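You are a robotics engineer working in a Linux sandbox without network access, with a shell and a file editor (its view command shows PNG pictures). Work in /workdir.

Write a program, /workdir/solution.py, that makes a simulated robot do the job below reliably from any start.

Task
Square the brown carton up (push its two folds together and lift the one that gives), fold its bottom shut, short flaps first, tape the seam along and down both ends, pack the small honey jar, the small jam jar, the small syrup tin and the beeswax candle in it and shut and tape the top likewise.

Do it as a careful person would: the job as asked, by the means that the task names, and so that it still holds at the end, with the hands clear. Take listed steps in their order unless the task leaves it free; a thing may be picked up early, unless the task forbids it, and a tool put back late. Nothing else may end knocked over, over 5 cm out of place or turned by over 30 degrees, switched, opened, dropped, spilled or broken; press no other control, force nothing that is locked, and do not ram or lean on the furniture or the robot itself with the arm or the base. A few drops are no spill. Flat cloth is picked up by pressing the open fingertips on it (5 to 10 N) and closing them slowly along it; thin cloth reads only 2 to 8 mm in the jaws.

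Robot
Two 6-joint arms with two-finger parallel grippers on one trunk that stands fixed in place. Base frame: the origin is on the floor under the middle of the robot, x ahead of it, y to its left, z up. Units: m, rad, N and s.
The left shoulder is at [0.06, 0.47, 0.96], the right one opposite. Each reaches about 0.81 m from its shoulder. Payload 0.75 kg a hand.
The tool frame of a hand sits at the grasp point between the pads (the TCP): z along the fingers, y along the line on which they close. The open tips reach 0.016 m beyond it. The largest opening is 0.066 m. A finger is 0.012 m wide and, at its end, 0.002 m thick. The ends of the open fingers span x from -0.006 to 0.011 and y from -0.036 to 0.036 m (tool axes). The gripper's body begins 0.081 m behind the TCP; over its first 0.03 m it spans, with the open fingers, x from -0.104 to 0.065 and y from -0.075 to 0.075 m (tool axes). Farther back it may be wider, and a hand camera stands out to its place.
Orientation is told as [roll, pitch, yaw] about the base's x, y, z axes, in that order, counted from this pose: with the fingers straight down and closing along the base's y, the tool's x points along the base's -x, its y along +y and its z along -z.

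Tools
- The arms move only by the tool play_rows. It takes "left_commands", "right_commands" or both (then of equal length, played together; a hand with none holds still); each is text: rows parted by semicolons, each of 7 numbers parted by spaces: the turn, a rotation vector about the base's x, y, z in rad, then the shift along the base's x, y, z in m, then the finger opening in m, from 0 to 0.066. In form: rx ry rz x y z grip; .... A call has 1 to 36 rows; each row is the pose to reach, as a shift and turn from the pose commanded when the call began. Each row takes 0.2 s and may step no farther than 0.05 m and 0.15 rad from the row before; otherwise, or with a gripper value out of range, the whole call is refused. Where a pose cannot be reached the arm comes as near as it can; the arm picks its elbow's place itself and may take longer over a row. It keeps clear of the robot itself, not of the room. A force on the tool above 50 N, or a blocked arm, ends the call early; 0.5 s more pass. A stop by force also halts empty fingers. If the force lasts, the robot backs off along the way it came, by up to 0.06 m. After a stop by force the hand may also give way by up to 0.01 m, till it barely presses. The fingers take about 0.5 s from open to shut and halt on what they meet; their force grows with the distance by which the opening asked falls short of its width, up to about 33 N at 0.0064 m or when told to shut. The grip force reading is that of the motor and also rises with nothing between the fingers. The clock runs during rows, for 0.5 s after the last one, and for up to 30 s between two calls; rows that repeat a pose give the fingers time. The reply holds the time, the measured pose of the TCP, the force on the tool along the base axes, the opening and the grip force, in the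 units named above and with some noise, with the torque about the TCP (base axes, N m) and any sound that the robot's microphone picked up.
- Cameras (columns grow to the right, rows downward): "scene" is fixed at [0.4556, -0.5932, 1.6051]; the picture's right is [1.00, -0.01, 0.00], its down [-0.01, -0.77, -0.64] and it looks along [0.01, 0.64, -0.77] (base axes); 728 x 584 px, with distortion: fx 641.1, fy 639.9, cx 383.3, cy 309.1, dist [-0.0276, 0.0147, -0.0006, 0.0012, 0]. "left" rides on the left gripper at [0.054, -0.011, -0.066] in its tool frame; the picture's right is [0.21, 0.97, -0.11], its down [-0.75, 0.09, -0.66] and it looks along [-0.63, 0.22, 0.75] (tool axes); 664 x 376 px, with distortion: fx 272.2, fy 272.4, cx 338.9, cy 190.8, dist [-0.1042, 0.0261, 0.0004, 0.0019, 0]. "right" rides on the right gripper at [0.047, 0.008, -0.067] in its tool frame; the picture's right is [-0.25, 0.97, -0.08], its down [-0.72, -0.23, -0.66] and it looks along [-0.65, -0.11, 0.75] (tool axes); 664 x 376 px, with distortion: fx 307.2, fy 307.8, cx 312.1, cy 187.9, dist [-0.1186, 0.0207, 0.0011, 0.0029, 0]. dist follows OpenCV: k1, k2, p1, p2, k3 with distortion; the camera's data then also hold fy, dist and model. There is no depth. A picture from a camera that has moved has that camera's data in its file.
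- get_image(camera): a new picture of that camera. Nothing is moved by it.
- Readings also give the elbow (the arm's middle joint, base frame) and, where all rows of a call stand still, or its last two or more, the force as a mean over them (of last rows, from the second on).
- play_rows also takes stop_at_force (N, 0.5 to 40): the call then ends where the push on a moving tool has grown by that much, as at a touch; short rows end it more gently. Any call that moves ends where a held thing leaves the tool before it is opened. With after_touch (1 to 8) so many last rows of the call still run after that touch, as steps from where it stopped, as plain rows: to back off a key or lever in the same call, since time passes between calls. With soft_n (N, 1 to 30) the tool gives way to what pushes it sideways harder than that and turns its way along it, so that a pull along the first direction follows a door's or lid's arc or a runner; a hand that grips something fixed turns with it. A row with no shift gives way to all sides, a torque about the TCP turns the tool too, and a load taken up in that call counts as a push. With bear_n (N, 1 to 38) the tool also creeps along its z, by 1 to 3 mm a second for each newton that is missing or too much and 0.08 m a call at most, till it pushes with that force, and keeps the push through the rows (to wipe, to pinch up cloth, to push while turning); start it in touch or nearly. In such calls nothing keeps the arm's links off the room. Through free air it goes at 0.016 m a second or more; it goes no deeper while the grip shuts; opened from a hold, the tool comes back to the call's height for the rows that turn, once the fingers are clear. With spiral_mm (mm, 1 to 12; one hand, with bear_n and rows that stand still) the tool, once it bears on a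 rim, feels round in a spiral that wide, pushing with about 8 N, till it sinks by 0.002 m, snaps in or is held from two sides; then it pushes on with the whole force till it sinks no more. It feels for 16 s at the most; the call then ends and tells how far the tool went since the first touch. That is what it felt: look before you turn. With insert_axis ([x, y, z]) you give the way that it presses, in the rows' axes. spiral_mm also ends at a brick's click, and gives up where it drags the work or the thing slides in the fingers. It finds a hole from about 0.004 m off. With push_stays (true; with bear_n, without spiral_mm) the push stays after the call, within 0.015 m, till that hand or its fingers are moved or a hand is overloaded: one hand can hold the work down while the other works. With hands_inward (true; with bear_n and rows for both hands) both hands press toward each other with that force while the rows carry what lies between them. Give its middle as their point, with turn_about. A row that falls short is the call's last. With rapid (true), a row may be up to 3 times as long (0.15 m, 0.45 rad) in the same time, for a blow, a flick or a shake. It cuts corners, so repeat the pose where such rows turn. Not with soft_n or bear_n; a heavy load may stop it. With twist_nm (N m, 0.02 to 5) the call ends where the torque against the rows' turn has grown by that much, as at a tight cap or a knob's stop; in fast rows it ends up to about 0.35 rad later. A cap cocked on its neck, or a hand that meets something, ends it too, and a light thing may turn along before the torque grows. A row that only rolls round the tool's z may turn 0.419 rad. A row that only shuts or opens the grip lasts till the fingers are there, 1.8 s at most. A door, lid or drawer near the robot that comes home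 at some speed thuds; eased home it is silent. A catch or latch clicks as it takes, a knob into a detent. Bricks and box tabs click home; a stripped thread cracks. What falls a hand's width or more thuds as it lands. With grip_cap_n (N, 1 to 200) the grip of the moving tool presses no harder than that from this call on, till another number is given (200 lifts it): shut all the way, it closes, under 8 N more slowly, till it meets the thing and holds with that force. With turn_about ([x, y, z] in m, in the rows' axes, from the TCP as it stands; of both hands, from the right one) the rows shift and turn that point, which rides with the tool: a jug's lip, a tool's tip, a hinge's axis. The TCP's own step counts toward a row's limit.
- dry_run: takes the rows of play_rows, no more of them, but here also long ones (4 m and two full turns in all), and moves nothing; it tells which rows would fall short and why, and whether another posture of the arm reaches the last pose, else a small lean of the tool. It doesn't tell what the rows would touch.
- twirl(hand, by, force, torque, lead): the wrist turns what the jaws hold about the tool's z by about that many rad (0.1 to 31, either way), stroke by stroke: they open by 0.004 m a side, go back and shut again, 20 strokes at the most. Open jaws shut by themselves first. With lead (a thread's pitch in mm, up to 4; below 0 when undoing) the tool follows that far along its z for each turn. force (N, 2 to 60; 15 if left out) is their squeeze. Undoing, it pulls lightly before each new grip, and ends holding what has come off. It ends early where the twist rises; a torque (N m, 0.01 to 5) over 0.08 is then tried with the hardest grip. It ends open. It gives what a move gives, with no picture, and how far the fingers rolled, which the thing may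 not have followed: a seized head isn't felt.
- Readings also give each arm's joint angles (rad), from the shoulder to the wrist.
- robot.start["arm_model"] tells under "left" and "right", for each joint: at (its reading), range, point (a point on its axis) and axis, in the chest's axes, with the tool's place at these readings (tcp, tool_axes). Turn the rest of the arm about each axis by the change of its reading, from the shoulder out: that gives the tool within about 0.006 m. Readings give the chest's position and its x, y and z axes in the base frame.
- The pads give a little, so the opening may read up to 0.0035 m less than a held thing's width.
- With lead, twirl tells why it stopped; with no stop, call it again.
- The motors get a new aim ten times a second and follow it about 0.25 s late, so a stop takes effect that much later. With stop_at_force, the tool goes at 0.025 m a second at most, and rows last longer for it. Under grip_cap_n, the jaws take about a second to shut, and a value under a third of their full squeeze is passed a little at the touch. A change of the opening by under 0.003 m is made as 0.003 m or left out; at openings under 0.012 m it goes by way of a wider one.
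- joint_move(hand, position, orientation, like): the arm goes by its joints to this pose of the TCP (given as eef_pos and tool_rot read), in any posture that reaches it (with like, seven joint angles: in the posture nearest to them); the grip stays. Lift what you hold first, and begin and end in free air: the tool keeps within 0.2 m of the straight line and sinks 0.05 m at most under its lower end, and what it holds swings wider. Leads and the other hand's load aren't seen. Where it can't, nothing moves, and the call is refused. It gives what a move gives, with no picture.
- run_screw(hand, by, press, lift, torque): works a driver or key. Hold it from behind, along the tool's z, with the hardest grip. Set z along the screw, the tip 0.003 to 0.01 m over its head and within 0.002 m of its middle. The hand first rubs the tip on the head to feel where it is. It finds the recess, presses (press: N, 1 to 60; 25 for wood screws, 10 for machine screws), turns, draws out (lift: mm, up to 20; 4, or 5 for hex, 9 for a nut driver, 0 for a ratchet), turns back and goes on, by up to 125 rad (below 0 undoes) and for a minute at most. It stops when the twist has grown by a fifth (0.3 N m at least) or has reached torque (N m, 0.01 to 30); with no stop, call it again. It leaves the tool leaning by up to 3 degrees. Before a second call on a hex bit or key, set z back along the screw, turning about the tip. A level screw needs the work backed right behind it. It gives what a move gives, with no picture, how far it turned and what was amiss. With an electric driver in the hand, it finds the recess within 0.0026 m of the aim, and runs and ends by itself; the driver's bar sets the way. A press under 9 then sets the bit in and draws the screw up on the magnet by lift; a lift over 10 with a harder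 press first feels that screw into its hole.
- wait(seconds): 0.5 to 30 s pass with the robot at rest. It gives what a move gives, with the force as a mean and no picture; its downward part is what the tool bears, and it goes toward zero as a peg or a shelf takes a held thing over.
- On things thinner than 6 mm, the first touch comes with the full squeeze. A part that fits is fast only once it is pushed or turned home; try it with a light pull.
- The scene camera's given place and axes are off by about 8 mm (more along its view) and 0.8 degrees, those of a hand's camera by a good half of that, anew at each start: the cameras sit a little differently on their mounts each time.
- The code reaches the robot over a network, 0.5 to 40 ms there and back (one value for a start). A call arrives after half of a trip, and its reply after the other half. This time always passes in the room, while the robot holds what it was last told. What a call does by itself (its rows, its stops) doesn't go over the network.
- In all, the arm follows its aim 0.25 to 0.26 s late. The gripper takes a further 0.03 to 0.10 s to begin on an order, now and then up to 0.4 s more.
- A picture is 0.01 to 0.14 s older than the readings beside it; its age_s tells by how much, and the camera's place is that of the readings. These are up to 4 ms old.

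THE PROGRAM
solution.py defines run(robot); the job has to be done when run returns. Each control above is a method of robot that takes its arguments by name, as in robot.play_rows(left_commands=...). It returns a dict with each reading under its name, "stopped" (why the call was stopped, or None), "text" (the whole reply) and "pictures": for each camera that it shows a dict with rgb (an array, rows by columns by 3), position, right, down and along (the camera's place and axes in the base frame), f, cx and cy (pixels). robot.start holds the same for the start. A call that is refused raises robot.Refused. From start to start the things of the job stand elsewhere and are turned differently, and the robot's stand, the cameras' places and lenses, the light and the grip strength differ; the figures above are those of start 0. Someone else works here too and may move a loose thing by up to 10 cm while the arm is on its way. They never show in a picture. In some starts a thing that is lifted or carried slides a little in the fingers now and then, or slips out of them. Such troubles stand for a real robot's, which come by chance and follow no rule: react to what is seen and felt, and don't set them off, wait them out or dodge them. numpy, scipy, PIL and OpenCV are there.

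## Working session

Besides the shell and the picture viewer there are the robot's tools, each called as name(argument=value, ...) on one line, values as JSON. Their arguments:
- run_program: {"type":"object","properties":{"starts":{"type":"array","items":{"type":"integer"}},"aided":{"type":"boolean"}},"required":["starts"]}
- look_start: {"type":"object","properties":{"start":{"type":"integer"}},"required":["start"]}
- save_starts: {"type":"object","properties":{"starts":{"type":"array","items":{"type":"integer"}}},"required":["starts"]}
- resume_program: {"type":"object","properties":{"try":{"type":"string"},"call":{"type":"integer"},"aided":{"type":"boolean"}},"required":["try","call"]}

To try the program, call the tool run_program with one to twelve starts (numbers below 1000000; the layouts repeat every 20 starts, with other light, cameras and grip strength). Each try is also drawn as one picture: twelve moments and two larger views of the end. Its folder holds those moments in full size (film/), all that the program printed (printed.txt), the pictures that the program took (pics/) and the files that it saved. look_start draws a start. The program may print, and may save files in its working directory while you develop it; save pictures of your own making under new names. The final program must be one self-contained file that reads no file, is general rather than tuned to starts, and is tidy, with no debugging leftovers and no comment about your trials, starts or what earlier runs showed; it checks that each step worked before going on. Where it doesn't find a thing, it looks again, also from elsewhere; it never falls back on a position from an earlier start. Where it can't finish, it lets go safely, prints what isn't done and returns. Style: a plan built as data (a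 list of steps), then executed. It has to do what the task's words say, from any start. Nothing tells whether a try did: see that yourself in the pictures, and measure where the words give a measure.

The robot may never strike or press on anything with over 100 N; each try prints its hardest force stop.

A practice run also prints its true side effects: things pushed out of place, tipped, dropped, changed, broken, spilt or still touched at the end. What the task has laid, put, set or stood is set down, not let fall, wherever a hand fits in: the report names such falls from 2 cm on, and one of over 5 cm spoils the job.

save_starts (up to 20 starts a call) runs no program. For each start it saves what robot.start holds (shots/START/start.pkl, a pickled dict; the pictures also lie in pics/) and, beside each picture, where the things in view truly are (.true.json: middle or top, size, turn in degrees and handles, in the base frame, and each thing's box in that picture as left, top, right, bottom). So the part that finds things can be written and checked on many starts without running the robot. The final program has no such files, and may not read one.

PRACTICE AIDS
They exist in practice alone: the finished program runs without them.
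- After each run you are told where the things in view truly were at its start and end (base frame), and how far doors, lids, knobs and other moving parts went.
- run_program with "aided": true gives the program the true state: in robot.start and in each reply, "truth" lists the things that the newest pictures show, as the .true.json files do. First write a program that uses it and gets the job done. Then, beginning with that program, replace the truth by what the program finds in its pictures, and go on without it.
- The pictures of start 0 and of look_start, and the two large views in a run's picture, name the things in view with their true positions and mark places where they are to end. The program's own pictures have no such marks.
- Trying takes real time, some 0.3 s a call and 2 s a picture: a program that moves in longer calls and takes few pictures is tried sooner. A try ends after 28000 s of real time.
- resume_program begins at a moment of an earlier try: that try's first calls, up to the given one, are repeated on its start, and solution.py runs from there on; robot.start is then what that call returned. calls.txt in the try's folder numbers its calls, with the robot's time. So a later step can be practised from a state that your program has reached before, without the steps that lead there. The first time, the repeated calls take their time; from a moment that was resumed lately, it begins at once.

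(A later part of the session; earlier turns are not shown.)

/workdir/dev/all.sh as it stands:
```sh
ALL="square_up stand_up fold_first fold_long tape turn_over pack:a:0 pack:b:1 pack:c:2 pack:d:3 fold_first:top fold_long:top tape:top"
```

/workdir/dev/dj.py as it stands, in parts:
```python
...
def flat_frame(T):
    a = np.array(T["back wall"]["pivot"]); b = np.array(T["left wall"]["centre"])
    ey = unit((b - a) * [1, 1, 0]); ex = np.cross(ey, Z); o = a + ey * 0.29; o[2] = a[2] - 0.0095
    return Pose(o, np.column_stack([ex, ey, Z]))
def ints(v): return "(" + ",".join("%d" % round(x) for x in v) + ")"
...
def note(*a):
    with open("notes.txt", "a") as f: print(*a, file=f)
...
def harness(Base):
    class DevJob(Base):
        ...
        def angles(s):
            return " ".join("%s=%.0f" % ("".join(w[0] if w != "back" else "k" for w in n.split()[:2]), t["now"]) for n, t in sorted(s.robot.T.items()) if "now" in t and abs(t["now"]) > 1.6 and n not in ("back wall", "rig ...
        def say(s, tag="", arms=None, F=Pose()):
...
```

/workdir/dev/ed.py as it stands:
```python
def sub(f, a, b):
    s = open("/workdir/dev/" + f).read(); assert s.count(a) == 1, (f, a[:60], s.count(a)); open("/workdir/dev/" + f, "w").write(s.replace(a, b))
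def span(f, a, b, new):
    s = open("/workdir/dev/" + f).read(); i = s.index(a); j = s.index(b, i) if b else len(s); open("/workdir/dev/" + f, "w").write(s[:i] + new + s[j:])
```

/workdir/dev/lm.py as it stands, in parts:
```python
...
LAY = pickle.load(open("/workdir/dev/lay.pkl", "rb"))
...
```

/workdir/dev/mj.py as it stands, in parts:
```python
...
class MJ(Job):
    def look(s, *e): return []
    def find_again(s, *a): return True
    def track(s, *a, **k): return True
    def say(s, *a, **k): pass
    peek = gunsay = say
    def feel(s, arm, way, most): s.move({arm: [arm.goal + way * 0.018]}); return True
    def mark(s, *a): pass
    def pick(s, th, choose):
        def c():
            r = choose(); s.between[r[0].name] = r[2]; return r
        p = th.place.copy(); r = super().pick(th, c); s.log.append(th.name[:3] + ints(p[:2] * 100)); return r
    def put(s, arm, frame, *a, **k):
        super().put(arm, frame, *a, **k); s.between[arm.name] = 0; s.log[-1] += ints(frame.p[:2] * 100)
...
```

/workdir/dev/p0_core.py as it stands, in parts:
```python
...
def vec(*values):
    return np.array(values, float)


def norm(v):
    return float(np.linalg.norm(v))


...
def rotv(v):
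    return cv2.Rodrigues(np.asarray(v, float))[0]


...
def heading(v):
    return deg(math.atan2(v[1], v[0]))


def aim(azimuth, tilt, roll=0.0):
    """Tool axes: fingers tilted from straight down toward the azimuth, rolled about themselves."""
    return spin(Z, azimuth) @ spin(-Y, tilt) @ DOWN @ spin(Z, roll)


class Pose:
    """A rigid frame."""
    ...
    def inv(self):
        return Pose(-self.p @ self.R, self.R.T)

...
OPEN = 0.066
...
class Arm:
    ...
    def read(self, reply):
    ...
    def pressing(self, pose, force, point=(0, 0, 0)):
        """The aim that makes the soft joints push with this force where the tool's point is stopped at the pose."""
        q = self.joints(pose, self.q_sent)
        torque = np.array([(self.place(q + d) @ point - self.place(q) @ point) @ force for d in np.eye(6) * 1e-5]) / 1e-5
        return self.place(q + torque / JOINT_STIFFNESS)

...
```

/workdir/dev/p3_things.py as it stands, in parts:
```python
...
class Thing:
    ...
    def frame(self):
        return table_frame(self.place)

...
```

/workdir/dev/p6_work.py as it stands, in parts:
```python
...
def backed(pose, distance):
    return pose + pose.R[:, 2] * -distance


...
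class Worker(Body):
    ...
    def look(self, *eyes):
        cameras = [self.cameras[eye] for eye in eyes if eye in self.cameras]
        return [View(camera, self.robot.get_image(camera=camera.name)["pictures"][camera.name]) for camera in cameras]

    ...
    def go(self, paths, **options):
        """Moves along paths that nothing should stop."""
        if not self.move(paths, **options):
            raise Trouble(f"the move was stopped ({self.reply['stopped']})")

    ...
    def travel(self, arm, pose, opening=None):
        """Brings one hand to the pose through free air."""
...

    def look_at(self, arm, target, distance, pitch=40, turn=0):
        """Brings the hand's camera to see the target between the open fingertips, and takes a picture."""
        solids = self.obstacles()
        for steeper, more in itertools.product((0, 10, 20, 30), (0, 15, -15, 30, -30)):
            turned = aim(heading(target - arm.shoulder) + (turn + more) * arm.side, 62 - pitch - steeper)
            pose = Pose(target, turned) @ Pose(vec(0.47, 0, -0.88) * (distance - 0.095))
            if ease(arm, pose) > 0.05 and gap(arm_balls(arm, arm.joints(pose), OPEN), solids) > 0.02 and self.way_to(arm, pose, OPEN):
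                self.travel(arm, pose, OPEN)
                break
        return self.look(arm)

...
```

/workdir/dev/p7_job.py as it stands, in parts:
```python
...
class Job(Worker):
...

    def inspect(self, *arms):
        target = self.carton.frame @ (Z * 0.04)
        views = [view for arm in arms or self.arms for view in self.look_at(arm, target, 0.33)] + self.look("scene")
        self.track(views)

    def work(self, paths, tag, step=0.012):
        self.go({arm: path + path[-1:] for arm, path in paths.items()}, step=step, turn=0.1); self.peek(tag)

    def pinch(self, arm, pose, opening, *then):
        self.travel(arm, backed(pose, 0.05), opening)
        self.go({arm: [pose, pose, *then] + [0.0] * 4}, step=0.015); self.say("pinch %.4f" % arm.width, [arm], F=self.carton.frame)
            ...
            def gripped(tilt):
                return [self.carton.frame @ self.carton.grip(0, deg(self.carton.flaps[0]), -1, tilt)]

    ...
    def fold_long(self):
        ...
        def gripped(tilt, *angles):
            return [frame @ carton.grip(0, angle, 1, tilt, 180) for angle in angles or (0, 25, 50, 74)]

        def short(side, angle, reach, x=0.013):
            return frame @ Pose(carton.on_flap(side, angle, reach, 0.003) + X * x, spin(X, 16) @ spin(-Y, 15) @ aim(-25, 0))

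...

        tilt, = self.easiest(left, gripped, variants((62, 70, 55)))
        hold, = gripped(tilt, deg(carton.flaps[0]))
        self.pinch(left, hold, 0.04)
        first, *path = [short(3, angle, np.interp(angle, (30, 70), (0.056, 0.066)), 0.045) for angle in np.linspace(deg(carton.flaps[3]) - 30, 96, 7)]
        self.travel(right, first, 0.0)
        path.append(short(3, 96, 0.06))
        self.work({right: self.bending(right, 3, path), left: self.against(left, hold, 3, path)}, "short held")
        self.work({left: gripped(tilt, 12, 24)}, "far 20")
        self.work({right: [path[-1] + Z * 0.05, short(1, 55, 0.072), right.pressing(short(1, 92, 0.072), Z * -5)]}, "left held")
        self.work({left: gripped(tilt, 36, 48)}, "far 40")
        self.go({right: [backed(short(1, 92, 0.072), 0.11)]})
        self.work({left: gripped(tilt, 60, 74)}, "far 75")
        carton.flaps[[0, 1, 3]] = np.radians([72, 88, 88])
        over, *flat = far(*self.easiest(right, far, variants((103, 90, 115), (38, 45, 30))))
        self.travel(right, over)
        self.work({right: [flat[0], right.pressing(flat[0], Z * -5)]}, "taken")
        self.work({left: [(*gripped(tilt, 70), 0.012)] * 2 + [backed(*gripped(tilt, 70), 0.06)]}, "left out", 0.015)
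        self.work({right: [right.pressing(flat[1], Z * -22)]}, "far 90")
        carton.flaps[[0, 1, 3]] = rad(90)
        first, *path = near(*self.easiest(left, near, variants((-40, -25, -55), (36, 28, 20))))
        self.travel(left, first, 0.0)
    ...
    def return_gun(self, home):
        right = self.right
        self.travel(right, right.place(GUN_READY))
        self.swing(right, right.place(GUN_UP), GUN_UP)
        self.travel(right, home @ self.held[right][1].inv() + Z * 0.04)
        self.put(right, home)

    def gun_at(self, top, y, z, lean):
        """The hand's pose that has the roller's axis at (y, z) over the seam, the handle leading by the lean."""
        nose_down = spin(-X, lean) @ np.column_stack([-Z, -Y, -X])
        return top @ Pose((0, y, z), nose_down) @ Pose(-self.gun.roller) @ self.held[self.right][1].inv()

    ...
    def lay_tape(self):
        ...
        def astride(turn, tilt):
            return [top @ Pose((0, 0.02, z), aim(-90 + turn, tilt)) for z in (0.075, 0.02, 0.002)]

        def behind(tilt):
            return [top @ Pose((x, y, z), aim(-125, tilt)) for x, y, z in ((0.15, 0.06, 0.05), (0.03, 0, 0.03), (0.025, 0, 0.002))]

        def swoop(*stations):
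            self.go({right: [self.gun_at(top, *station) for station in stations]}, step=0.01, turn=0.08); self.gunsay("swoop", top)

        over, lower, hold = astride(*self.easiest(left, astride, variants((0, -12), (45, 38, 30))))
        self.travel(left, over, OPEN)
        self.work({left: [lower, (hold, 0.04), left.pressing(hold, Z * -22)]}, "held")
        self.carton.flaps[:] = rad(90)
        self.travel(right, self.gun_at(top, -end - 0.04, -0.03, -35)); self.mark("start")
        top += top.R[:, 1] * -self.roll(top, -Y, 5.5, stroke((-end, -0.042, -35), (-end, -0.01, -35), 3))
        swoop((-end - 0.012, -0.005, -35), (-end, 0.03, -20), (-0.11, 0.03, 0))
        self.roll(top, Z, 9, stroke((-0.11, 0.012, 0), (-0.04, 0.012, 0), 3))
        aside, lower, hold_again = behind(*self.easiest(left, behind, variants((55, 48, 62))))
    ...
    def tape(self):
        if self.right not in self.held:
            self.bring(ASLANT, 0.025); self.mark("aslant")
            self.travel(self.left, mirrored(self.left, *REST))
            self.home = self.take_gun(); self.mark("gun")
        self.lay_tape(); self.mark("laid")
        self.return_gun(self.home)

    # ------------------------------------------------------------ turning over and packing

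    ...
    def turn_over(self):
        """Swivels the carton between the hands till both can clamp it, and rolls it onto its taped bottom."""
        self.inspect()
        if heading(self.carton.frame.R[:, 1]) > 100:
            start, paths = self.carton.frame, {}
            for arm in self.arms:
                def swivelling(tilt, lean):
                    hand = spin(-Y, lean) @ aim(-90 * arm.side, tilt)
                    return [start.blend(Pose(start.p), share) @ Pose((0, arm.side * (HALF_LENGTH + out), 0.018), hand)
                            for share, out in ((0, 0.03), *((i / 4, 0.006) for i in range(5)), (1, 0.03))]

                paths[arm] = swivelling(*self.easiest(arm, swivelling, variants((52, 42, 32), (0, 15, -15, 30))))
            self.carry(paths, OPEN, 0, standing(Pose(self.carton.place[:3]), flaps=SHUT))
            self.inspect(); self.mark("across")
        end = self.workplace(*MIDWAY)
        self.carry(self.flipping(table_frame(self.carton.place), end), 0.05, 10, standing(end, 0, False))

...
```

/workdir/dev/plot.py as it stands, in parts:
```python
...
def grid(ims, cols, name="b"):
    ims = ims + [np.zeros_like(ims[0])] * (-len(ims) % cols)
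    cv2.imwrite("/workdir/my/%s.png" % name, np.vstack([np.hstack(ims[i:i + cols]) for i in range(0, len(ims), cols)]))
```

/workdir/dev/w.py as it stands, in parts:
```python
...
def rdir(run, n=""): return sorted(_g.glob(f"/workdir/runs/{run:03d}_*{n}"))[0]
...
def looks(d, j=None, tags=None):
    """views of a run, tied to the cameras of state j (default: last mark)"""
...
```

```bash
cd /workdir/dev; ./nt 83 - | grep -v "^roll\|rip" | head -70
```

```text
== 083_start27
guess (-2,-2,0) yaw-0 sh-2/-2 fl(90,90,90,90)/(90,90,90,90) dz-2
again 2 True ja0.82/77(2,-1)
picked jam jar left w0.051 score 0.82
feel [-1.1 -0.9 -1.4 -0.9 -1.7  0.4  3.4] (-2,0,8)
put jam jar (2,2,0)
clamped L(-1,128,18) e(-1,0,0) F(2,12,0) R(-1,-128,13) e(-1,-1,-5) F(16,-9,-4) kb=90 fb=90 lb=90 lw=88 rb=90 | (2,1,0) yaw-1 sh-2/-2
carried L(1,128,18) e(1,1,0) F(-9,8,0) R(0,-128,15) e(0,0,-3) F(9,1,-5) kb=90 fb=90 lb=90 lw=88 rb=90 | (-13,1,0) yaw-3 sh0/-2
guess (-13,1,0) yaw-3 sh0/-2 fl(90,90,90,90)/(90,90,90,90) dz-2
MARK across call 32 t=422.0
clamped L(1,121,-23) e(7,4,3) F(-8,17,1) R(4,-126,-26) e(9,-9,2) F(-5,-14,6) kb=90 fb=90 lb=90 lw=88 rb=90 | (0,2,0) yaw-1 sh-2/-2
carried L(2,125,30) e(6,8,-2) F(-6,12,6) R(1,-125,29) e(5,-8,-4) F(-6,-13,5) kb=90 fb=90 lb=90 lw=88 rb=90 | (-4,0,0) yaw1 sh0/2
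MARK turn_over call 39 t=452.0
guess (-2,0,0) yaw1 sh0/2 fl(0,0,0,0)/(0,0,1,0) dz-1
pinch 0.0024 R(-86,-46,108) e(0,1,1) F(-5,-8,1) kb=90 fb=90 lb=90 lw=88 rb=90
dragged L(-106,92,192) e(2,-3,2) F(3,-3,-3) R(-86,-48,108) e(0,0,1) F(-6,-10,0) kb=90 fb=90 lb=90 lw=88 rb=90 | (-2,2,0) yaw1 sh2/2
guess (-2,2,0) yaw1 sh2/2 fl(0,0,1,0)/(0,0,0,0) dz-1
again 2 True ho0.91/46(2,0)
picked honey jar left w0.051 score 0.91
feel [-2.2 -3.2 -6.5 -6.8 -5.5 -2.3] (-2,3,1)
put honey jar (-4,-1,1)
MARK pack:a:0 call 74 t=505.9
guess (0,0,0) yaw0 sh2/2 fl(0,0,0,0)/(0,0,0,0) dz-1
again 2 True ja0.80/70(2,-1)
picked jam jar left w0.051 score 0.80
feel [-1.4 -1.5 -0.5 -1.6 -0.3  2.2] (-1,2,5)
put jam jar (1,-2,6)
MARK pack:b:1 call 102 t=549.5
guess (1,0,0) yaw-0 sh2/2 fl(0,0,0,0)/(0,0,-2,0) dz-1
pinch 0.0024 L(-88,41,109) e(1,-1,1) F(-5,7,3) kb=90 fb=90 lb=90 lw=88 rb=90
dragged L(-84,43,110) e(4,1,2) F(-6,14,2) R(-99,-51,189) e(1,0,-2) F(-2,-4,0) kb=90 fb=90 lb=90 lw=88 rb=90 | (-5,-5,0) yaw-2 sh2/2
guess (-5,-5,0) yaw-2 sh2/2 fl(0,0,-2,0)/(0,0,-1,0) dz-1
again 2 True sy1.08/40(2,0,0)
picked syrup tin right w0.035 score 1.08
feel [-3.8 -2.3 -2.  -3.2 -2.2 -2.7  0. ] (0,0,4)
put syrup tin (0,0,-3)
MARK pack:c:2 call 135 t=599.7
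guess (0,0,0) yaw0 sh2/2 fl(0,0,-1,0)/(0,0,-1,0) dz-1
again 2 True ca1.48/43(-1,0)
picked candle right w0.042 score 1.48
feel [-0.3 -0.1  0.1  0.1 -0.1  0.5  1.2  4.1] (2,-1,8)
put candle (1,0,-2)
MARK pack:d:3 call 161 t=639.6
guess (0,0,0) yaw0 sh2/2 fl(0,0,-1,0)/(0,0,-2,0) dz-1
pinch 0.0024 R(85,-43,102) e(-1,-1,-5) F(-9,-7,-1) kb=90 fb=90 ft=2 lb=90 lw=88 rb=90
guess (0,0,0) yaw0 sh2/2 fl(0,0,-2,0)/(2,0,-2,0) dz-1
square L(22,126,103) e(2,2,-2) F(-9,7,3) R(86,-46,102) e(-1,-1,-5) F(-9,-7,0) kb=90 fb=90 ft=2 lb=90 lw=88 rb=90 | (0,3,0) yaw0 sh0/2
first L(24,98,98) e(6,4,1) F(-7,11,3) R(87,-46,102) e(2,-6,-6) F(2,-2,1) kb=90 fb=90 lb=90 lt=28 lw=88 rb=90 | (0,3,0) yaw0 sh0/2
first L(13,77,49) e(3,-4,8) F(-6,5,8) R(86,-46,102) e(-1,-1,-5) F(-9,-5,0) kb=90 fb=90 lb=90 lt=98 lw=88 rb=90 | (2,4,0) yaw-1 sh0/2
first L(11,90,27) e(7,-17,19) F(1,-3,3) R(86,-48,104) e(-3,3,-2) F(0,2,10) kb=90 fb=90 lb=90 lt=143 lw=88 rb=90 | (1,1,0) yaw0 sh0/2
first L(11,93,27) e(6,-21,24) F(12,-20,11) R(84,-46,104) e(-5,6,-2) F(2,6,4) kb=90 fb=90 lb=90 lt=144 lw=88 rb=90 | (2,-2,0) yaw1 sh0/2
off L(13,86,87) e(-1,1,-7) F(8,-7,-4) R(84,-43,102) e(-2,2,-5) F(1,2,0) kb=90 fb=90 lb=90 lt=80 lw=88 rb=90 | (2,-3,0) yaw1 sh0/2
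MARK fold_first:top call 178 t=666.1
guess (2,-3,0) yaw1 sh0/2 fl(0,84,0,0)/(0,80,-1,0) dz-1
MARK across call 184 t=673.1
pinch 0.0024 L(86,93,108) e(0,0,0) F(-9,8,3) kb=90 fb=90 lb=90 lt=80 lw=88 rb=90
short held L(88,93,108) e(1,0,0) F(-8,4,5) R(11,-65,43) e(3,0,5) F(10,8,1) kb=90 fb=90 lb=90 lt=80 lw=88 rb=90 rt=98 | (0,0,0) yaw0 sh2/2
far 20 L(66,93,106) e(3,0,3) F(12,-7,-3) R(10,-65,42) e(2,0,5) F(8,7,0) kb=90 fb=90 ft=15 lb=90 lt=81 lw=90 rb=90 rt=98 | (3,0,0) yaw-1 sh2/0
left held L(66,93,106) e(3,0,3) F(10,-5,-1) R(12,47,37) e(-1,1,0) F(2,2,6) kb=90 fb=90 ft=15 lb=90 lt=100 lw=90 rb=90 rt=79 | (3,0,0) yaw-1 sh2/0
far 40 L(52,95,99) e(7,2,11) F(4,2,12) R(13,45,37) e(1,0,0) F(0,2,3) kb=90 fb=90 ft=33 lb=90 lt=100 lw=88 rb=90 rt=82 | (3,0,0) yaw-1 sh2/2
far 75 L(31,93,69) e(-1,0,3) F(0,0,6) R(-15,21,148) e(-2,0,-2) F(7,8,-1) kb=90 fb=90 ft=71 lb=90 lt=98 lw=88 rb=90 rt=88 | (1,1,0) yaw-0 sh2/2
taken L(30,93,65) e(-2,0,-1) F(2,-3,2) R(45,-18,67) e(2,3,10) F(8,4,15) kb=90 fb=90 ft=75 lb=90 lt=94 lw=88 rb=90 rt=88 | (1,1,0) yaw-0 sh2/2
left out L(6,147,76) e(-1,1,-4) F(6,-4,-8) R(45,-18,66) e(2,3,9) F(5,4,9) kb=90 fb=90 ft=78 lb=90 lt=94 lw=88 rb=90 rt=89 | (2,0,0) yaw-1 sh2/2
far 90 L(6,147,76) e(-1,1,-4) F(6,-4,-8) R(43,-18,55) e(12,19,45) F(9,6,32) kb=90 fb=90 ft=90 lb=90 lt=90 lw=88 rb=90 rt=90 | (2,0,0) yaw-1 sh2/2
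near 30 L(-59,-5,110) e(-9,-6,2) F(-10,13,2) R(43,-18,55) e(12,19,45) F(9,8,31) kb=90 kt=29 fb=90 ft=90 lb=90 lt=90 lw=88 rb=90 rt=90 | (2,0,0) yaw-1 sh2/2
near 90 L(-31,-1,56) e(9,-7,22) F(6,-5,14) R(43,-18,55) e(11,19,45) F(9,8,32) kb=90 kt=90 fb=90 ft=90 lb=90 lt=90 lw=88 rb=90 rt=90 | (2,0,0) yaw-1 sh2/2
folded L(-36,-5,134) e(-1,-2,-5) F(0,0,-6) R(41,-18,137) e(-1,-2,-2) F(1,0,-6) kb=90 kt=46 fb=90 ft=53 lb=90 lt=89 lw=88 rb=90 rt=89 | (2,0,0) yaw-1 sh2/2
MARK fold_long:top call 201 t=725.6
guess (2,0,0) yaw-1 sh2/2 fl(50,87,50,87)/(53,89,46,89) dz-1
pinch 0.0024 R(42,-87,84) e(1,0,0) F(-5,-5,6) kb=90 kt=46 fb=90 ft=54 lb=90 lt=89 lw=88 rb=90 rt=89
```

```bash
cd /workdir/dev; ./nt 83 fold_long:top | grep -v "^roll\|rip$" | cut -c1-150; cp ../solution.py old/sol_083_aided.py
```

```text
== 083_start27
MARK fold_long:top call 201 t=725.6
guess (2,0,0) yaw-1 sh2/2 fl(50,87,50,87)/(53,89,46,89) dz-1
pinch 0.0024 R(42,-87,84) e(1,0,0) F(-5,-5,6) kb=90 kt=46 fb=90 ft=54 lb=90 lt=89 lw=88 rb=90 rt=89
dragged L(49,198,190) e(0,-1,0) F(-2,-9,1) R(41,-88,85) e(0,-2,0) F(-13,5,5) kb=90 kt=46 fb=90 ft=53 lb=90 lt=89 lw=88 rb=90 rt=89 | (-1,0,0) yaw2 sh2
guess (-1,0,0) yaw2 sh2/2 fl(53,89,46,89)/(53,89,46,89) dz-1
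MARK aslant call 215 t=748.0
again 2 True ta1.00/141(1,0,0)
picked tape gun right w0.022 score 1.00
MARK gun call 224 t=767.6
guess (0,0,0) yaw0 sh2/2 fl(53,89,46,89)/(53,89,46,89) dz-1
held L(-1,22,57) e(-6,-25,53) F(-5,-21,23) R(-116,-444,401) e(0,-2,1) F(7,-7,-3) kb=90 kt=90 fb=90 ft=90 lb=90 lt=90 lw=88 rb=90 rt=90 | (0,0,0) yaw-0
MARK start call 230 t=779.8
swoop (1,-108,29) F(10,-2,-8) true(22,-109,25) slip(3,2,-6)(6,2) carton(1,-5,0)
swoop (2,158,-8) F(-6,-7,0) true(16,159,-10) slip(4,-2,-5)(4,1) carton(1,-5,0)
again L(27,6,57) e(-1,-21,55) F(2,-11,29) R(18,321,155) e(-1,3,4) F(-6,-8,0) kb=90 kt=90 fb=90 ft=90 lb=90 lt=90 lw=88 rb=90 rt=90 | (-1,-1,0) yaw0 sh
TEXT 259 heard: snap
swoop (3,169,69) F(0,1,-11) true(14,175,63) slip(5,-3,-4)(3,-1) carton(1,-5,0)
MARK laid call 260 t=838.1
feel [-0.4  1.3  1.7  2.1] (1,2,2)
put tape gun (3,0,9)
MARK tape:top call 269 t=857.7
```

View /workdir/runs/083_start27/film.png

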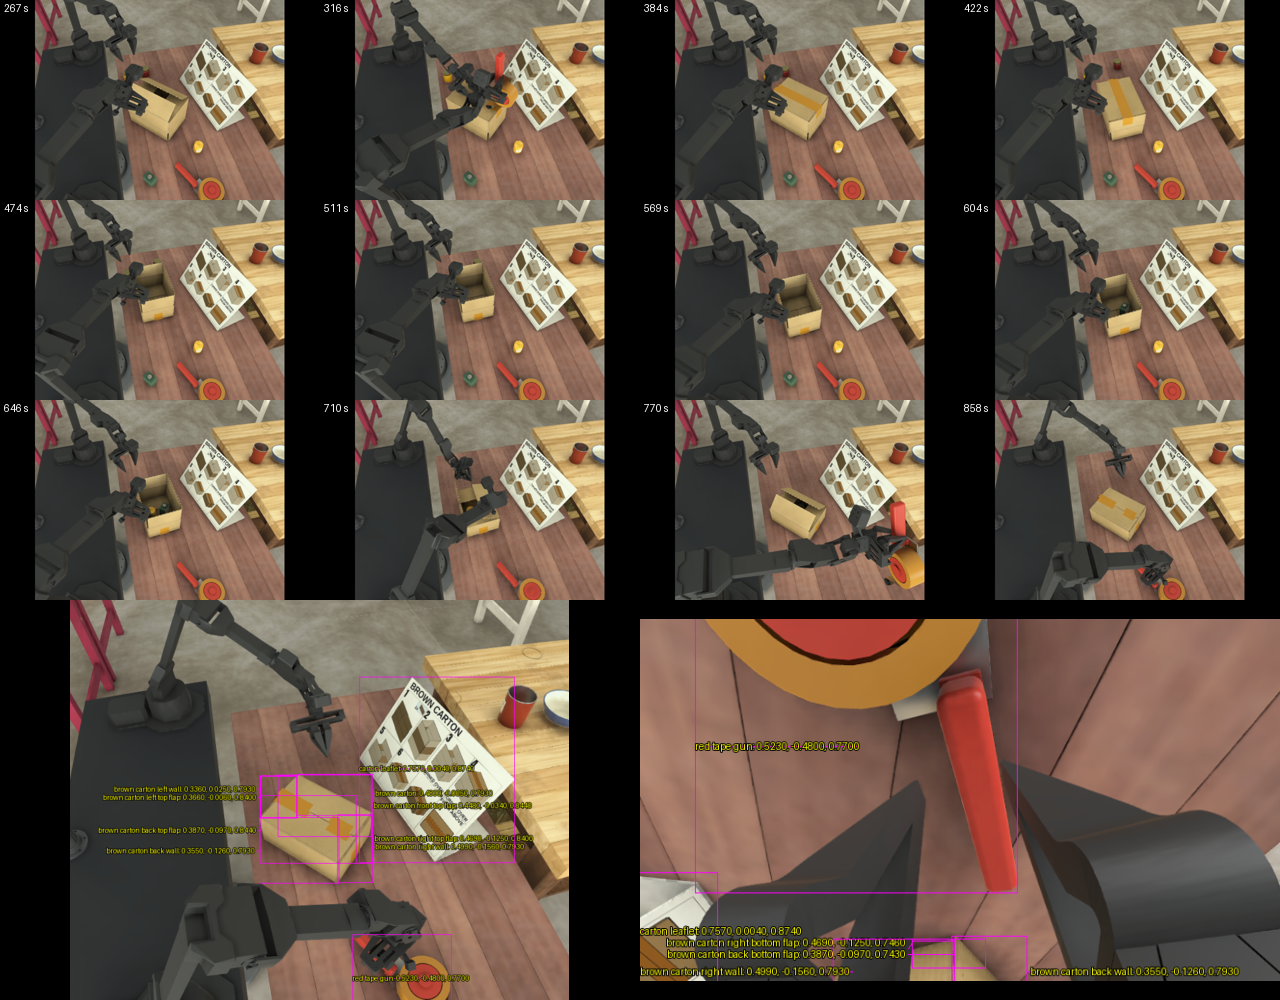

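```bash
cd /workdir/dev; ./nt 83 start | cut -c1-100 | sed 's/ carton.*//' | tr '\n' '|' | sed 's/|TEXT [0-9]* heard://g' | tr '|' '\n' | head -28; cat > t.py <<'E'
exec(open("w.py").read())
j, V = looks(rdir(83)); print([(v.n, v.tag, v.camera.name) for v in V][-8:])
v = [v for v in V if v.tag == "gun"]
cv2.imwrite("/workdir/my/b.png", np.hstack([cv2.resize(x.rgb[..., ::-1], (600, 400)) for x in v]))
E
python3 t.py
```

```text
== 083_start27
MARK start call 230 t=779.8
roll 0 (-1,-135,-42) F(6,-8,-11) true(19,-137,-44) slip(1,1,-6)(6,1)
roll -2 (-2,-133,-43) F(8,-10,-10) true(20,-136,-46) slip(1,1,-7)(6,1)
roll -3 (-1,-132,-43) F(7,-10,-11) true(20,-138,-48) slip(1,2,-6)(6,2)
roll -5 (-2,-131,-31) F(8,-9,-12) true(19,-136,-36) slip(1,2,-6)(7,2)
roll -5 (-2,-130,-16) F(7,-9,-12) true(19,-135,-22) slip(1,2,-6)(6,2)
swoop (1,-108,29) F(10,-2,-8) true(22,-109,25) slip(3,2,-6)(6,2)
roll 3 (-5,-110,16) F(2,-1,7) true(17,-111,12) slip(3,1,-7)(7,1)
roll 2 (-2,-111,15) F(2,-2,12) true(17,-109,12) slip(3,1,-6)(6,1)
roll 2 (-2,-111,15) F(2,0,12) true(17,-111,11) slip(3,1,-6)(6,1)
roll 3 (-3,-80,15) F(7,-3,4) true(15,-78,13) slip(3,1,-6)(5,1) rip
roll 3 (-2,-44,16) F(8,-2,3) true(14,-43,13) slip(3,1,-5)(5,1) rip
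roll 4 (-4,-41,16) F(0,1,-5) true(15,-39,12) slip(4,1,-6)(5,1)
roll 3 (-1,-40,15) F(1,-1,9) true(15,-36,13) slip(3,0,-5)(5,0)
roll 3 (-1,-40,15) F(1,-2,10) true(15,-36,13) slip(3,0,-5)(5,0)
roll 3 (0,-17,15) F(-5,-2,5) true(16,-15,12) slip(3,1,-5)(4,1)
roll 3 (1,11,15) F(-5,-4,6) true(17,14,12) slip(3,0,-5)(4,1)
roll 2 (0,38,15) F(-5,-5,6) true(14,40,12) slip(4,0,-5)(4,1) snap, rip, rip
roll 1 (-1,65,13) F(-6,-7,5) true(15,65,11) slip(4,0,-6)(4,1) rip
roll -1 (-1,92,11) F(-6,-6,5) true(12,89,11) slip(3,1,-5)(3,2) rip
roll -5 (-2,120,6) F(-6,-8,5) true(10,114,12) slip(2,2,-5)(3,4)
swoop (2,158,-8) F(-6,-7,0) true(16,159,-10) slip(4,-2,-5)(4,1)
again L(27,6,57) e(-1,-21,55) F(2,-11,29) R(18,321,155) e(-1,3,4) F(-6,-8,0) kb=90 kt=90 fb=90 ft=90
roll -2 (0,133,-13) F(10,12,-10) true(13,135,-15) slip(3,-2,-5)(3,0) rip
roll -4 (-1,132,-13) F(9,15,-10) true(11,136,-18) slip(3,-3,-5)(3,-1)
roll -4 (-1,131,-14) F(8,15,-10) true(9,135,-18) slip(3,-3,-4)(3,0) rip
roll -4 (1,131,-28) F(-9,-3,0) true(12,135,-32) slip(3,-3,-5)(3,0) rip
[(206, 'fold_long:top', 'scene'), (212, 'fold_long:top', 'left'), (214, 'fold_long:top', 'right'), (215, 'fold_long:top', 'scene'), (218, 'aslant', 'right'), (219, 'aslant', 'scene'), (226, 'gun', 'left'), (227, 'gun', 'scene')]
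```

```bash
cd /workdir/dev; sed -n 1,8p p2_flat.py; sed -n 31,152p p2_flat.py; cat plot.py | head -14
```

```text
def cardness(tones):
    """How much the tones look like card that faces up, from 0 to 1."""
    off = (tones - CARD_TONE) / vec(0.035, 0.04, 0.25)
    return np.exp(-0.5 * np.sum(off * off, axis=-1) ** 2)


        for values, _, spreads in unknowns:
            values += steps[:len(values)] * spreads
            steps = steps[len(values):]


# ---------------------------------------------------------------- the flat carton, and calibration on it

TABLE_GUESS = 0.74
ARM_SPREAD = np.r_[np.radians([1, 0.5, 0.5, 3, 2, 2, 0.5, 0.5, 0.5]), 0.003, 0.003, 0.003]
HAND_CAMERA_SPREAD = np.r_[0.003, 0.003, 0.006, [rad(0.3)] * 3]
SCENE_CAMERA_SPREAD = np.r_[0.005, 0.005, 0.01, [rad(0.5)] * 3]


def flat_outline():
    """Points on the upper edges of the flat carton and the ways out from them, in the frame of its lowest wall."""
    edges = [((-0.045, -0.29), (0.045, -0.29), -Y), ((-0.045, 0.12), (0.045, 0.12), Y)]
    for s in (-1, 1):
        edges += [((0.137 * s, -0.28), (0.137 * s, -0.06), X * s), ((0.1333 * s, -0.04), (0.1333 * s, 0.11), X * s),
                  ((0.06 * s, -0.288), (0.128 * s, -0.288), -Y), ((0.06 * s, 0.118), (0.125 * s, 0.118), Y),
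                  ((0.06 * s, -0.052), (0.128 * s, -0.052), Y)]
    points = [(x, y, np.interp(y, (-0.29, -0.051, -0.049, 0.12), (0.0131, 0.0134, 0.013, 0.0077)), *out)
              for a, b, out in edges for x, y in np.linspace(a, b, round(norm(np.subtract(a, b)) / 0.012) + 1)]
    return np.hsplit(np.array(points), 2)


def table_frame(place):
    x, y, z, yaw = place
    return Pose((x, y, z), rotv(Z * yaw))


def across(view, points, along, out):
    """Pixels of edge points, and unit steps in the picture across the edge toward its outside."""
    pose = view.pose
    pixels = view.project(points, pose)
    run = view.project(points + along * 1e-4, pose) - pixels
    normals = run[:, ::-1] * (1, -1) / (np.linalg.norm(run, axis=1, keepdims=True) + 1e-12)
    outward = np.sum((view.project(points + out * 1e-4, pose) - pixels) * normals, axis=1, keepdims=True)
    return pixels, normals * np.sign(outward)


def learn_cast(camera, views):
    """The card is the one large patch of even light brown ahead of the robot; its tone tells the camera's cast."""
    grid = lattice(np.arange(0.25, 0.65, 0.01), np.arange(-0.3, 0.3, 0.01), [TABLE_GUESS]).reshape(-1, 3)
    samples = []
    for view in views:
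        pixels = view.project(grid)
        samples.append(view.tones(pixels[view.holds(pixels)]) + camera.cast - CARD_TONE)
    samples = np.vstack(samples)
    samples = samples[np.all(np.abs(samples) < (0.17, 0.15, 0.3), axis=1)]
    if len(samples) < 100:
        return False
    scaled = samples / (0.012, 0.012, 0.12)
    crowd = max((np.sum((scaled - trial) ** 2, axis=1) < 1 for trial in scaled[::len(scaled) // 100]), key=np.sum)
    camera.cast = samples[crowd].mean(axis=0)
    return crowd.sum() > 80


def rough_flat(views):
    """Slides and turns the flat carton's rectangle over a map of where the pictures show card."""
    cell = 0.01
    grid = lattice(np.arange(0.1, 0.85, cell), np.arange(-0.55, 0.55, cell), [TABLE_GUESS + 0.01])[:, :, 0]
    card, seen = np.zeros(grid.shape[:2]), np.zeros(grid.shape[:2])
    for view in views:
        pixels = view.project(grid)
        tones = view.tones(pixels)
        shown = view.holds(pixels) & ~greyness(tones)
        card += shown * cardness(tones)
        seen += shown
    votes = (card - 0.4 * seen) / (seen + 1)
    window = lattice(np.arange(-26, 27) * cell, np.arange(-26, 27) * cell, [0])[:, :, 0]
    best = (-1, None)
    for yaw in range(-88, 90, 4):
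        inside = np.all(np.abs(window @ spin(Z, yaw)) < (0.135, 0.205, 1), axis=-1)
        score = cv2.filter2D(votes, -1, inside / inside.sum(), borderType=cv2.BORDER_CONSTANT)
        if score.max() > best[0]:
            middle = grid[np.unravel_index(score.argmax(), score.shape)]
            best = (score.max(), np.r_[middle + spin(Z, yaw) @ vec(0, 0.085, -0.01), rad(yaw)])
    return best


def flat_edges(view, frame, reach):
    """Where the card ends in the picture, within reach of each point of the outline."""
    points, out = flat_outline()
    world, out = frame @ points, out @ frame.R.T
    pixels, normals = across(view, world, np.cross(out, Z), out)
    scale = np.sum((view.project(world + out * 1e-3) - pixels) * normals, axis=1) / 1e-3
    offsets = np.linspace(-1, 1, 61) * (reach * scale + 5)[:, None]
    line = pixels[:, None] + offsets[..., None] * normals[:, None]
    tones = view.tones(line)
    card = cardness(tones) * view.holds(line)
    end = np.cumsum(card - 0.5, axis=1).argmax(axis=1)
    rough = line[np.arange(len(line)), end]
    close = rough[:, None] + np.arange(-3.5, 3.6, 0.25)[:, None] * normals[:, None]
    light = np.exp(view.tones(close)[..., 2])
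    drop = light[:, :-4] - light[:, 4:]
    found = close[np.arange(len(line)), drop.argmax(axis=1) + 2]
    beyond = found[:, None] + vec(3, 5, 8)[:, None] * normals[:, None]
    good = (view.holds(pixels) & view.holds(beyond).all(axis=1) & (end > 5) & (end < 58) & (drop.max(axis=1) > 0.04)
            & (cardness(view.tones(found - 4 * normals)) > 0.5) & ~greyness(view.tones(beyond)).any(axis=1) & (scale > 250))
    if reach > 0.008:
        good &= np.abs(points[:, 1] + 0.052) > 1e-4
    cut_face = np.sum((view.project(world - Z * 0.004) - pixels) * normals, axis=1).clip(0)
    return points[good], found[good], (normals / np.hypot(1.5 + reach * scale / 2, cut_face)[:, None])[good]


def calibrate(views, place, reaches=(0.06, 0.04, 0.02, 0.01, 0.005, 0.002, 0.0, 0.0)):
    """Fits the arms' and cameras' errors and the flat carton's place to its outline in all the views."""
    unknowns = [(place, np.r_[place[:2], TABLE_GUESS, place[3]], vec(0.1, 0.1, 0.01, 0.5))]
    for camera in dict.fromkeys(view.camera for view in views):
        unknowns.append((camera.errors, 0, HAND_CAMERA_SPREAD if camera.arm else SCENE_CAMERA_SPREAD))
        if camera.arm:
            unknowns.append((camera.arm.errors, 0, ARM_SPREAD))

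    def misses():
        frame = table_frame(place)
        return np.concatenate([np.sum((view.project(frame @ points) - found) * weights, axis=1)
                               for view, (points, found, weights) in zip(views, edges)])

    for reach in reaches:
        edges = [flat_edges(view, table_frame(place), reach) for view in views]
        adjust(unknowns, misses)
    return edges, misses()
import numpy as np, cv2
def scatter(series, title="", w=400, h=280, lines=False):
    im = np.full((h, w, 3), 255, np.uint8); A = np.vstack([np.column_stack(s) for s in series]); lo, hi = A.min(0), A.max(0); hi = np.maximum(hi, lo + 1e-9)
    f = lambda x, y: (int(10 + (x - lo[0]) / (hi[0] - lo[0]) * (w - 20)), int(h - 10 - (y - lo[1]) / (hi[1] - lo[1]) * (h - 40)))
    cv2.line(im, f(lo[0], 0), f(hi[0], 0), (200,) * 3); cv2.line(im, f(0, lo[1]), f(0, hi[1]), (200,) * 3)
    for s, c in zip(series, [(200, 0, 0), (0, 0, 220), (0, 150, 0), (0, 150, 220), (200, 0, 200), (0, 0, 0)]):
        P = [f(x, y) for x, y in zip(*s)]
        for p in P: cv2.circle(im, p, 2, c, -1)
        if lines: cv2.polylines(im, [np.array(P)], False, c)
    cv2.putText(im, "%s x[%.3g,%.3g] y[%.3g,%.3g]" % (title, lo[0], hi[0], lo[1], hi[1]), (4, 14), 0, 0.42, (0, 0, 0)); cv2.rectangle(im, (0, 0), (w - 1, h - 1), (0, 0, 0))
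    return im
def grid(ims, cols, name="b"):
    ims = ims + [np.zeros_like(ims[0])] * (-len(ims) % cols)
    cv2.imwrite("/workdir/my/%s.png" % name, np.vstack([np.hstack(ims[i:i + cols]) for i in range(0, len(ims), cols)]))
```

```bash
cd /workdir/dev; cat > t.py <<'E'
exec(open("w.py").read())
ims = []
for n in range(20):
    im = cv2.imread(glob.glob(f"/workdir/shots/{n}/pics/*scene.png")[0]); im = cv2.resize(im, (240, 190), interpolation=cv2.INTER_AREA); cv2.putText(im, str(n), (3, 14), 0, 0.5, (0, 255, 255)); ims.append(im)
cv2.imwrite("/workdir/my/b.png", np.vstack([np.hstack(ims[i:i + 5]) for i in range(0, 20, 5)]))
E
python3 t.py
```

```text
(no output)
```

View /workdir/my/b.png

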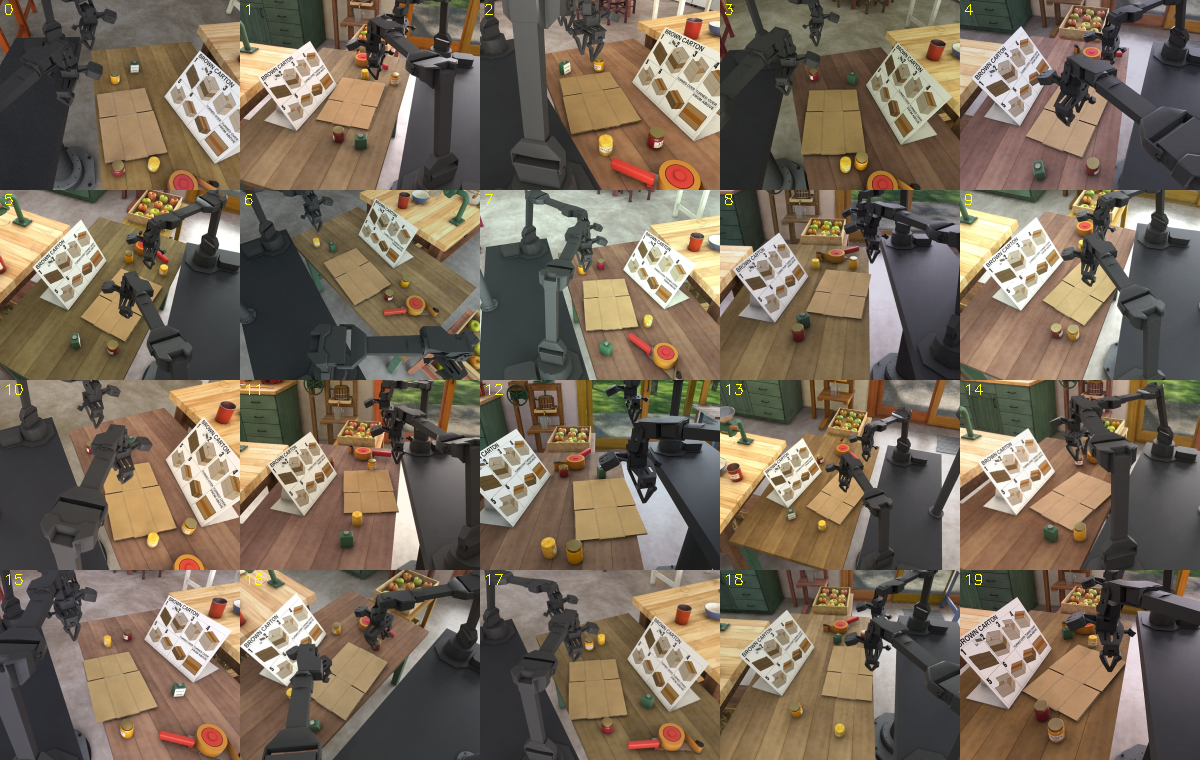

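```bash
cd /workdir/dev; cat > t.py <<'E'
exec(open("lm.py").read())
print({k: np.ptp([LAY[n][k]["size"] for n in range(20) if k in LAY[n]], axis=0) for k in ("left wall", "small honey jar", "red tape gun", "beeswax candle")})
j, V = looks(rdir(83)); print([(v.n, v.camera.name[0]) for v in V if v.tag in ("tape", "turn_over", "fold_first:top", "fold_long:top")])
sel = [v for t in ("tape", "turn_over", "fold_long:top") for v in [w for w in V if w.tag == t][:2]]
grid([cv2.resize(x.rgb[..., ::-1], (500, 283), interpolation=cv2.INTER_AREA) for x in sel], 2)
E
python3 t.py
```

```text
Traceback (most recent call last):
  File "/workdir/dev/t.py", line 2, in <module>
    print({k: np.ptp([LAY[n][k]["size"] for n in range(20) if k in LAY[n]], axis=0) for k in ("left wall", "small honey jar", "red tape gun", "beeswax candle")})
                      ~~~~~~~~~^^^^^^^^
KeyError: 'size'
```

View /workdir/my/b.png

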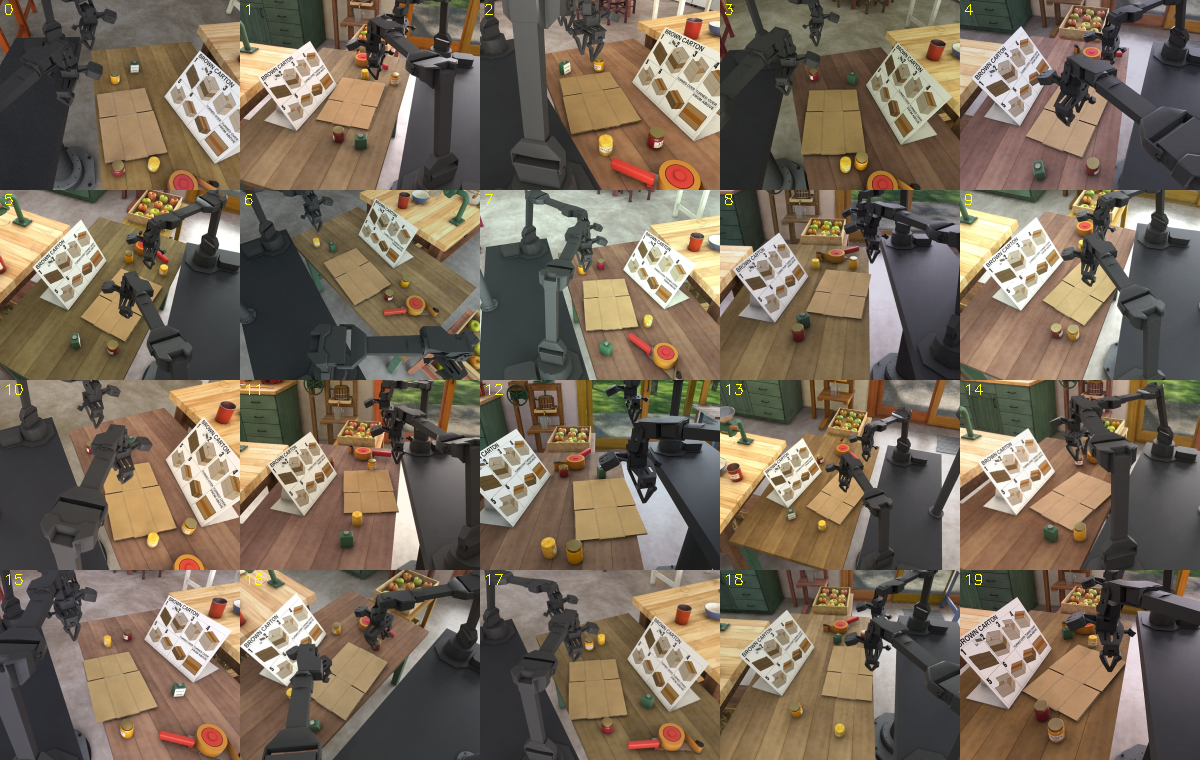

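```bash
cd /workdir/dev; cat > t.py <<'E'
exec(open("lm.py").read())
print([round(norm(np.subtract(LAY[n]["left wall"]["centre"], LAY[n]["right wall"]["centre"])), 4) for n in range(0, 20, 2)], [round(2 * (LAY[n]["small honey jar"]["centre"][2] - flat_frame(LAY[n]).p[2]), 3) for n in range(0, 20, 2)])
j, V = looks(rdir(83))
sel = [v for t in ("tape", "turn_over", "fold_long:top") for v in [w for w in V if w.tag == t][:2]]
grid([cv2.resize(x.rgb[..., ::-1], (500, 283), interpolation=cv2.INTER_AREA) for x in sel], 2)
E
python3 t.py && echo fine
```

```text
Traceback (most recent call last):
  File "/workdir/dev/t.py", line 2, in <module>
    print([round(norm(np.subtract(LAY[n]["left wall"]["centre"], LAY[n]["right wall"]["centre"])), 4) for n in range(0, 20, 2)], [round(2 * (LAY[n]["small honey jar"]["centre"][2] - flat_frame(LAY[n]).p[2]), 3) for n in range(0, 20, 2)])
                                                                 ~~~~~~^^^^^^^^^^^^^^
KeyError: 'right wall'
```

```bash
cd /workdir/dev; sed -i 's/LAY\[n\]\["right wall"\]\["centre"\]/LAY[n]["back wall"]["pivot"]/' t.py; python3 t.py && echo fine
```

```text
[0.3255, 0.3248, 0.3253, 0.3248, 0.3248, 0.3254, 0.3256, 0.3248, 0.3246, 0.3253] [np.float64(0.067), np.float64(0.069), np.float64(0.069), np.float64(0.069), np.float64(0.067), np.float64(0.069), np.float64(0.067), np.float64(0.067), np.float64(0.069), np.float64(0.069)]
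fine
```

View /workdir/my/b.png

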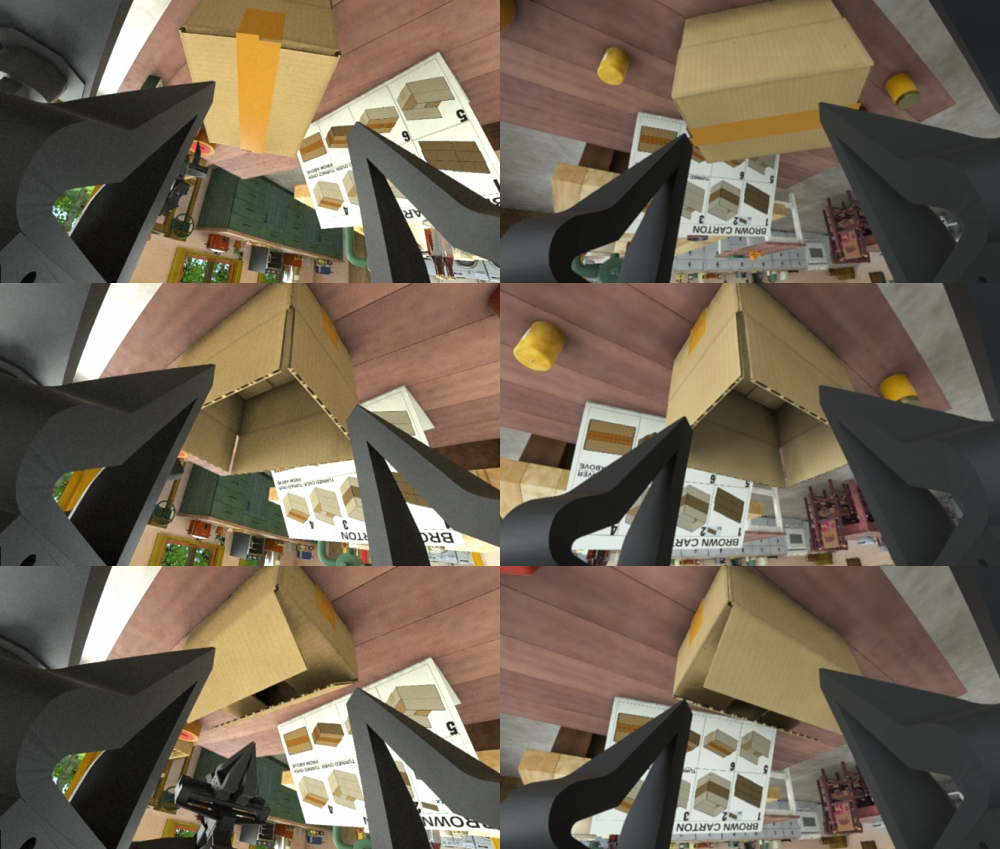

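```bash
cd /workdir/dev; cat > e.py <<'E'
from ed import *
sub("p6_work.py", "def look_at(self, arm, target, distance, pitch=40, turn=0):", "def look_at(self, arm, target, distance, azimuth, pitch):")
sub("p6_work.py", "aim(heading(target - arm.shoulder) + (turn + more) * arm.side, 62 - pitch - steeper)", "aim(azimuth + more * arm.side, 62 - pitch - steeper)")
sub("p6_work.py", "                self.travel(arm, pose, OPEN)\n                break\n", "                self.travel(arm, pose, OPEN); note('easiest', 'look', steeper, more)\n                break\n        else: note('easiest', 'look', 'none')\n")
span("p7_job.py", "    def inspect(", "    def work(", '''    def inspect(self, *arms):
        """Looks at the carton, each hand toward its own end wall, and brings the model of it up to date."""
        target, views = self.carton.frame @ (Z * 0.015), []
        for arm in arms or self.arms:
            inward = heading(self.carton.frame.R[:, 1] * -arm.side)
            views += self.look_at(arm, target, 0.38, np.clip(heading(target - arm.shoulder), inward - 38, inward + 38), 45)
        self.track(views + self.look("scene"))
        return views

''')
span("p7_job.py", '        self.work({left: gripped(tilt, 12, 24)}', '        self.work({left: gripped(tilt, 60, 74)}', '''        self.work({left: gripped(tilt, 12, 24)}, "far 20")
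        for side, angle in ((1, 40), (3, 52)):
            self.work({right: [short(4 - side, 55, 0.072), short(side, 55, 0.072), right.pressing(short(side, 92, 0.072), Z * -4)]}, "short held")
            self.work({left: gripped(tilt, angle - 7, angle)}, "far 40")
        self.go({right: [backed(short(3, 92, 0.072), 0.11)]})
''')
sub("p7_job.py", "        over, lower, hold = astride(", '''        self.travel(right, self.gun_at(top, -0.12, 0.09, 0))
        self.gauge(right, self.look_at(left, top @ vec(0, -0.15, 0.15), 0.28, heading(-top.R[:, 1]), 28) + self.look("scene"))
        over, lower, hold = astride(''')
sub("p7_job.py", "        self.return_gun(self.home)\n", "        self.return_gun(self.home)\n        self.inspect()\n")
sub("p7_job.py", '''rolls it onto its taped bottom."""
        self.inspect()
''', '''rolls it onto its taped bottom."""
''')
sub("dj.py", "        def pick(s, th, choose):", '''        def true_slip(s):
            R = s.right; G = R.pose @ s.held[R][1]; g = s.robot.T.get("red tape gun")
            dc = G.inv() @ (s.M @ np.array(g["centre"])) - Z * 0.029; dh = G.inv() @ (s.M @ np.array(g["handles"][0])) - vec(-.094, -.0168, 0.029); w = np.cross(X, dc - dh) / 0.094
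            return Pose(dc + Z * 0.029, rotv(w)) @ Pose(Z * -0.029)
        def gauge(s, arm, views):
            th, held, w = s.held[arm]; before = s.true_slip() if s.robot.T else None
            if hasattr(Base, "gauge"): super().gauge(arm, views)
            else: s.held[arm] = th, held @ before, w
            r = s.gun.roller; note("gauge", ints((held.inv() @ s.held[arm][1] @ r - r) * 1000), before and ints((before @ r - r) * 1000))
        def pick(s, th, choose):''')
sub("mj.py", "peek = gunsay = say", "peek = gunsay = gauge = say")
E
PYTHONPATH=. python3 e.py; ./m3 | tr ';' '\n' | grep -v "^ *[0-9]*: " ; grep -h "look" /tmp/a.txt /tmp/b.txt | sort | uniq -c | sort -rn | head -8; . ./all.sh; ./mkd survey $ALL
```

```text
 
    869     look 0 0
     22     look none
      2     look 0 -15
      1     look 10 0
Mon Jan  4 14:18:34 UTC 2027
```

```bash
cd /workdir/dev; cat /tmp/a.txt /tmp/b.txt | grep -B2 -A1 "look none" | grep -v "^--" | cut -c1-20 | paste - - - - | sort | uniq -c | sort -rn | head -5
```

```text
     20     look 0 0	    look 0 0	    look none	    astride (0, 45) 
      2     look 0 0	    look 0 0	    look none	    astride (0, 38) 
```

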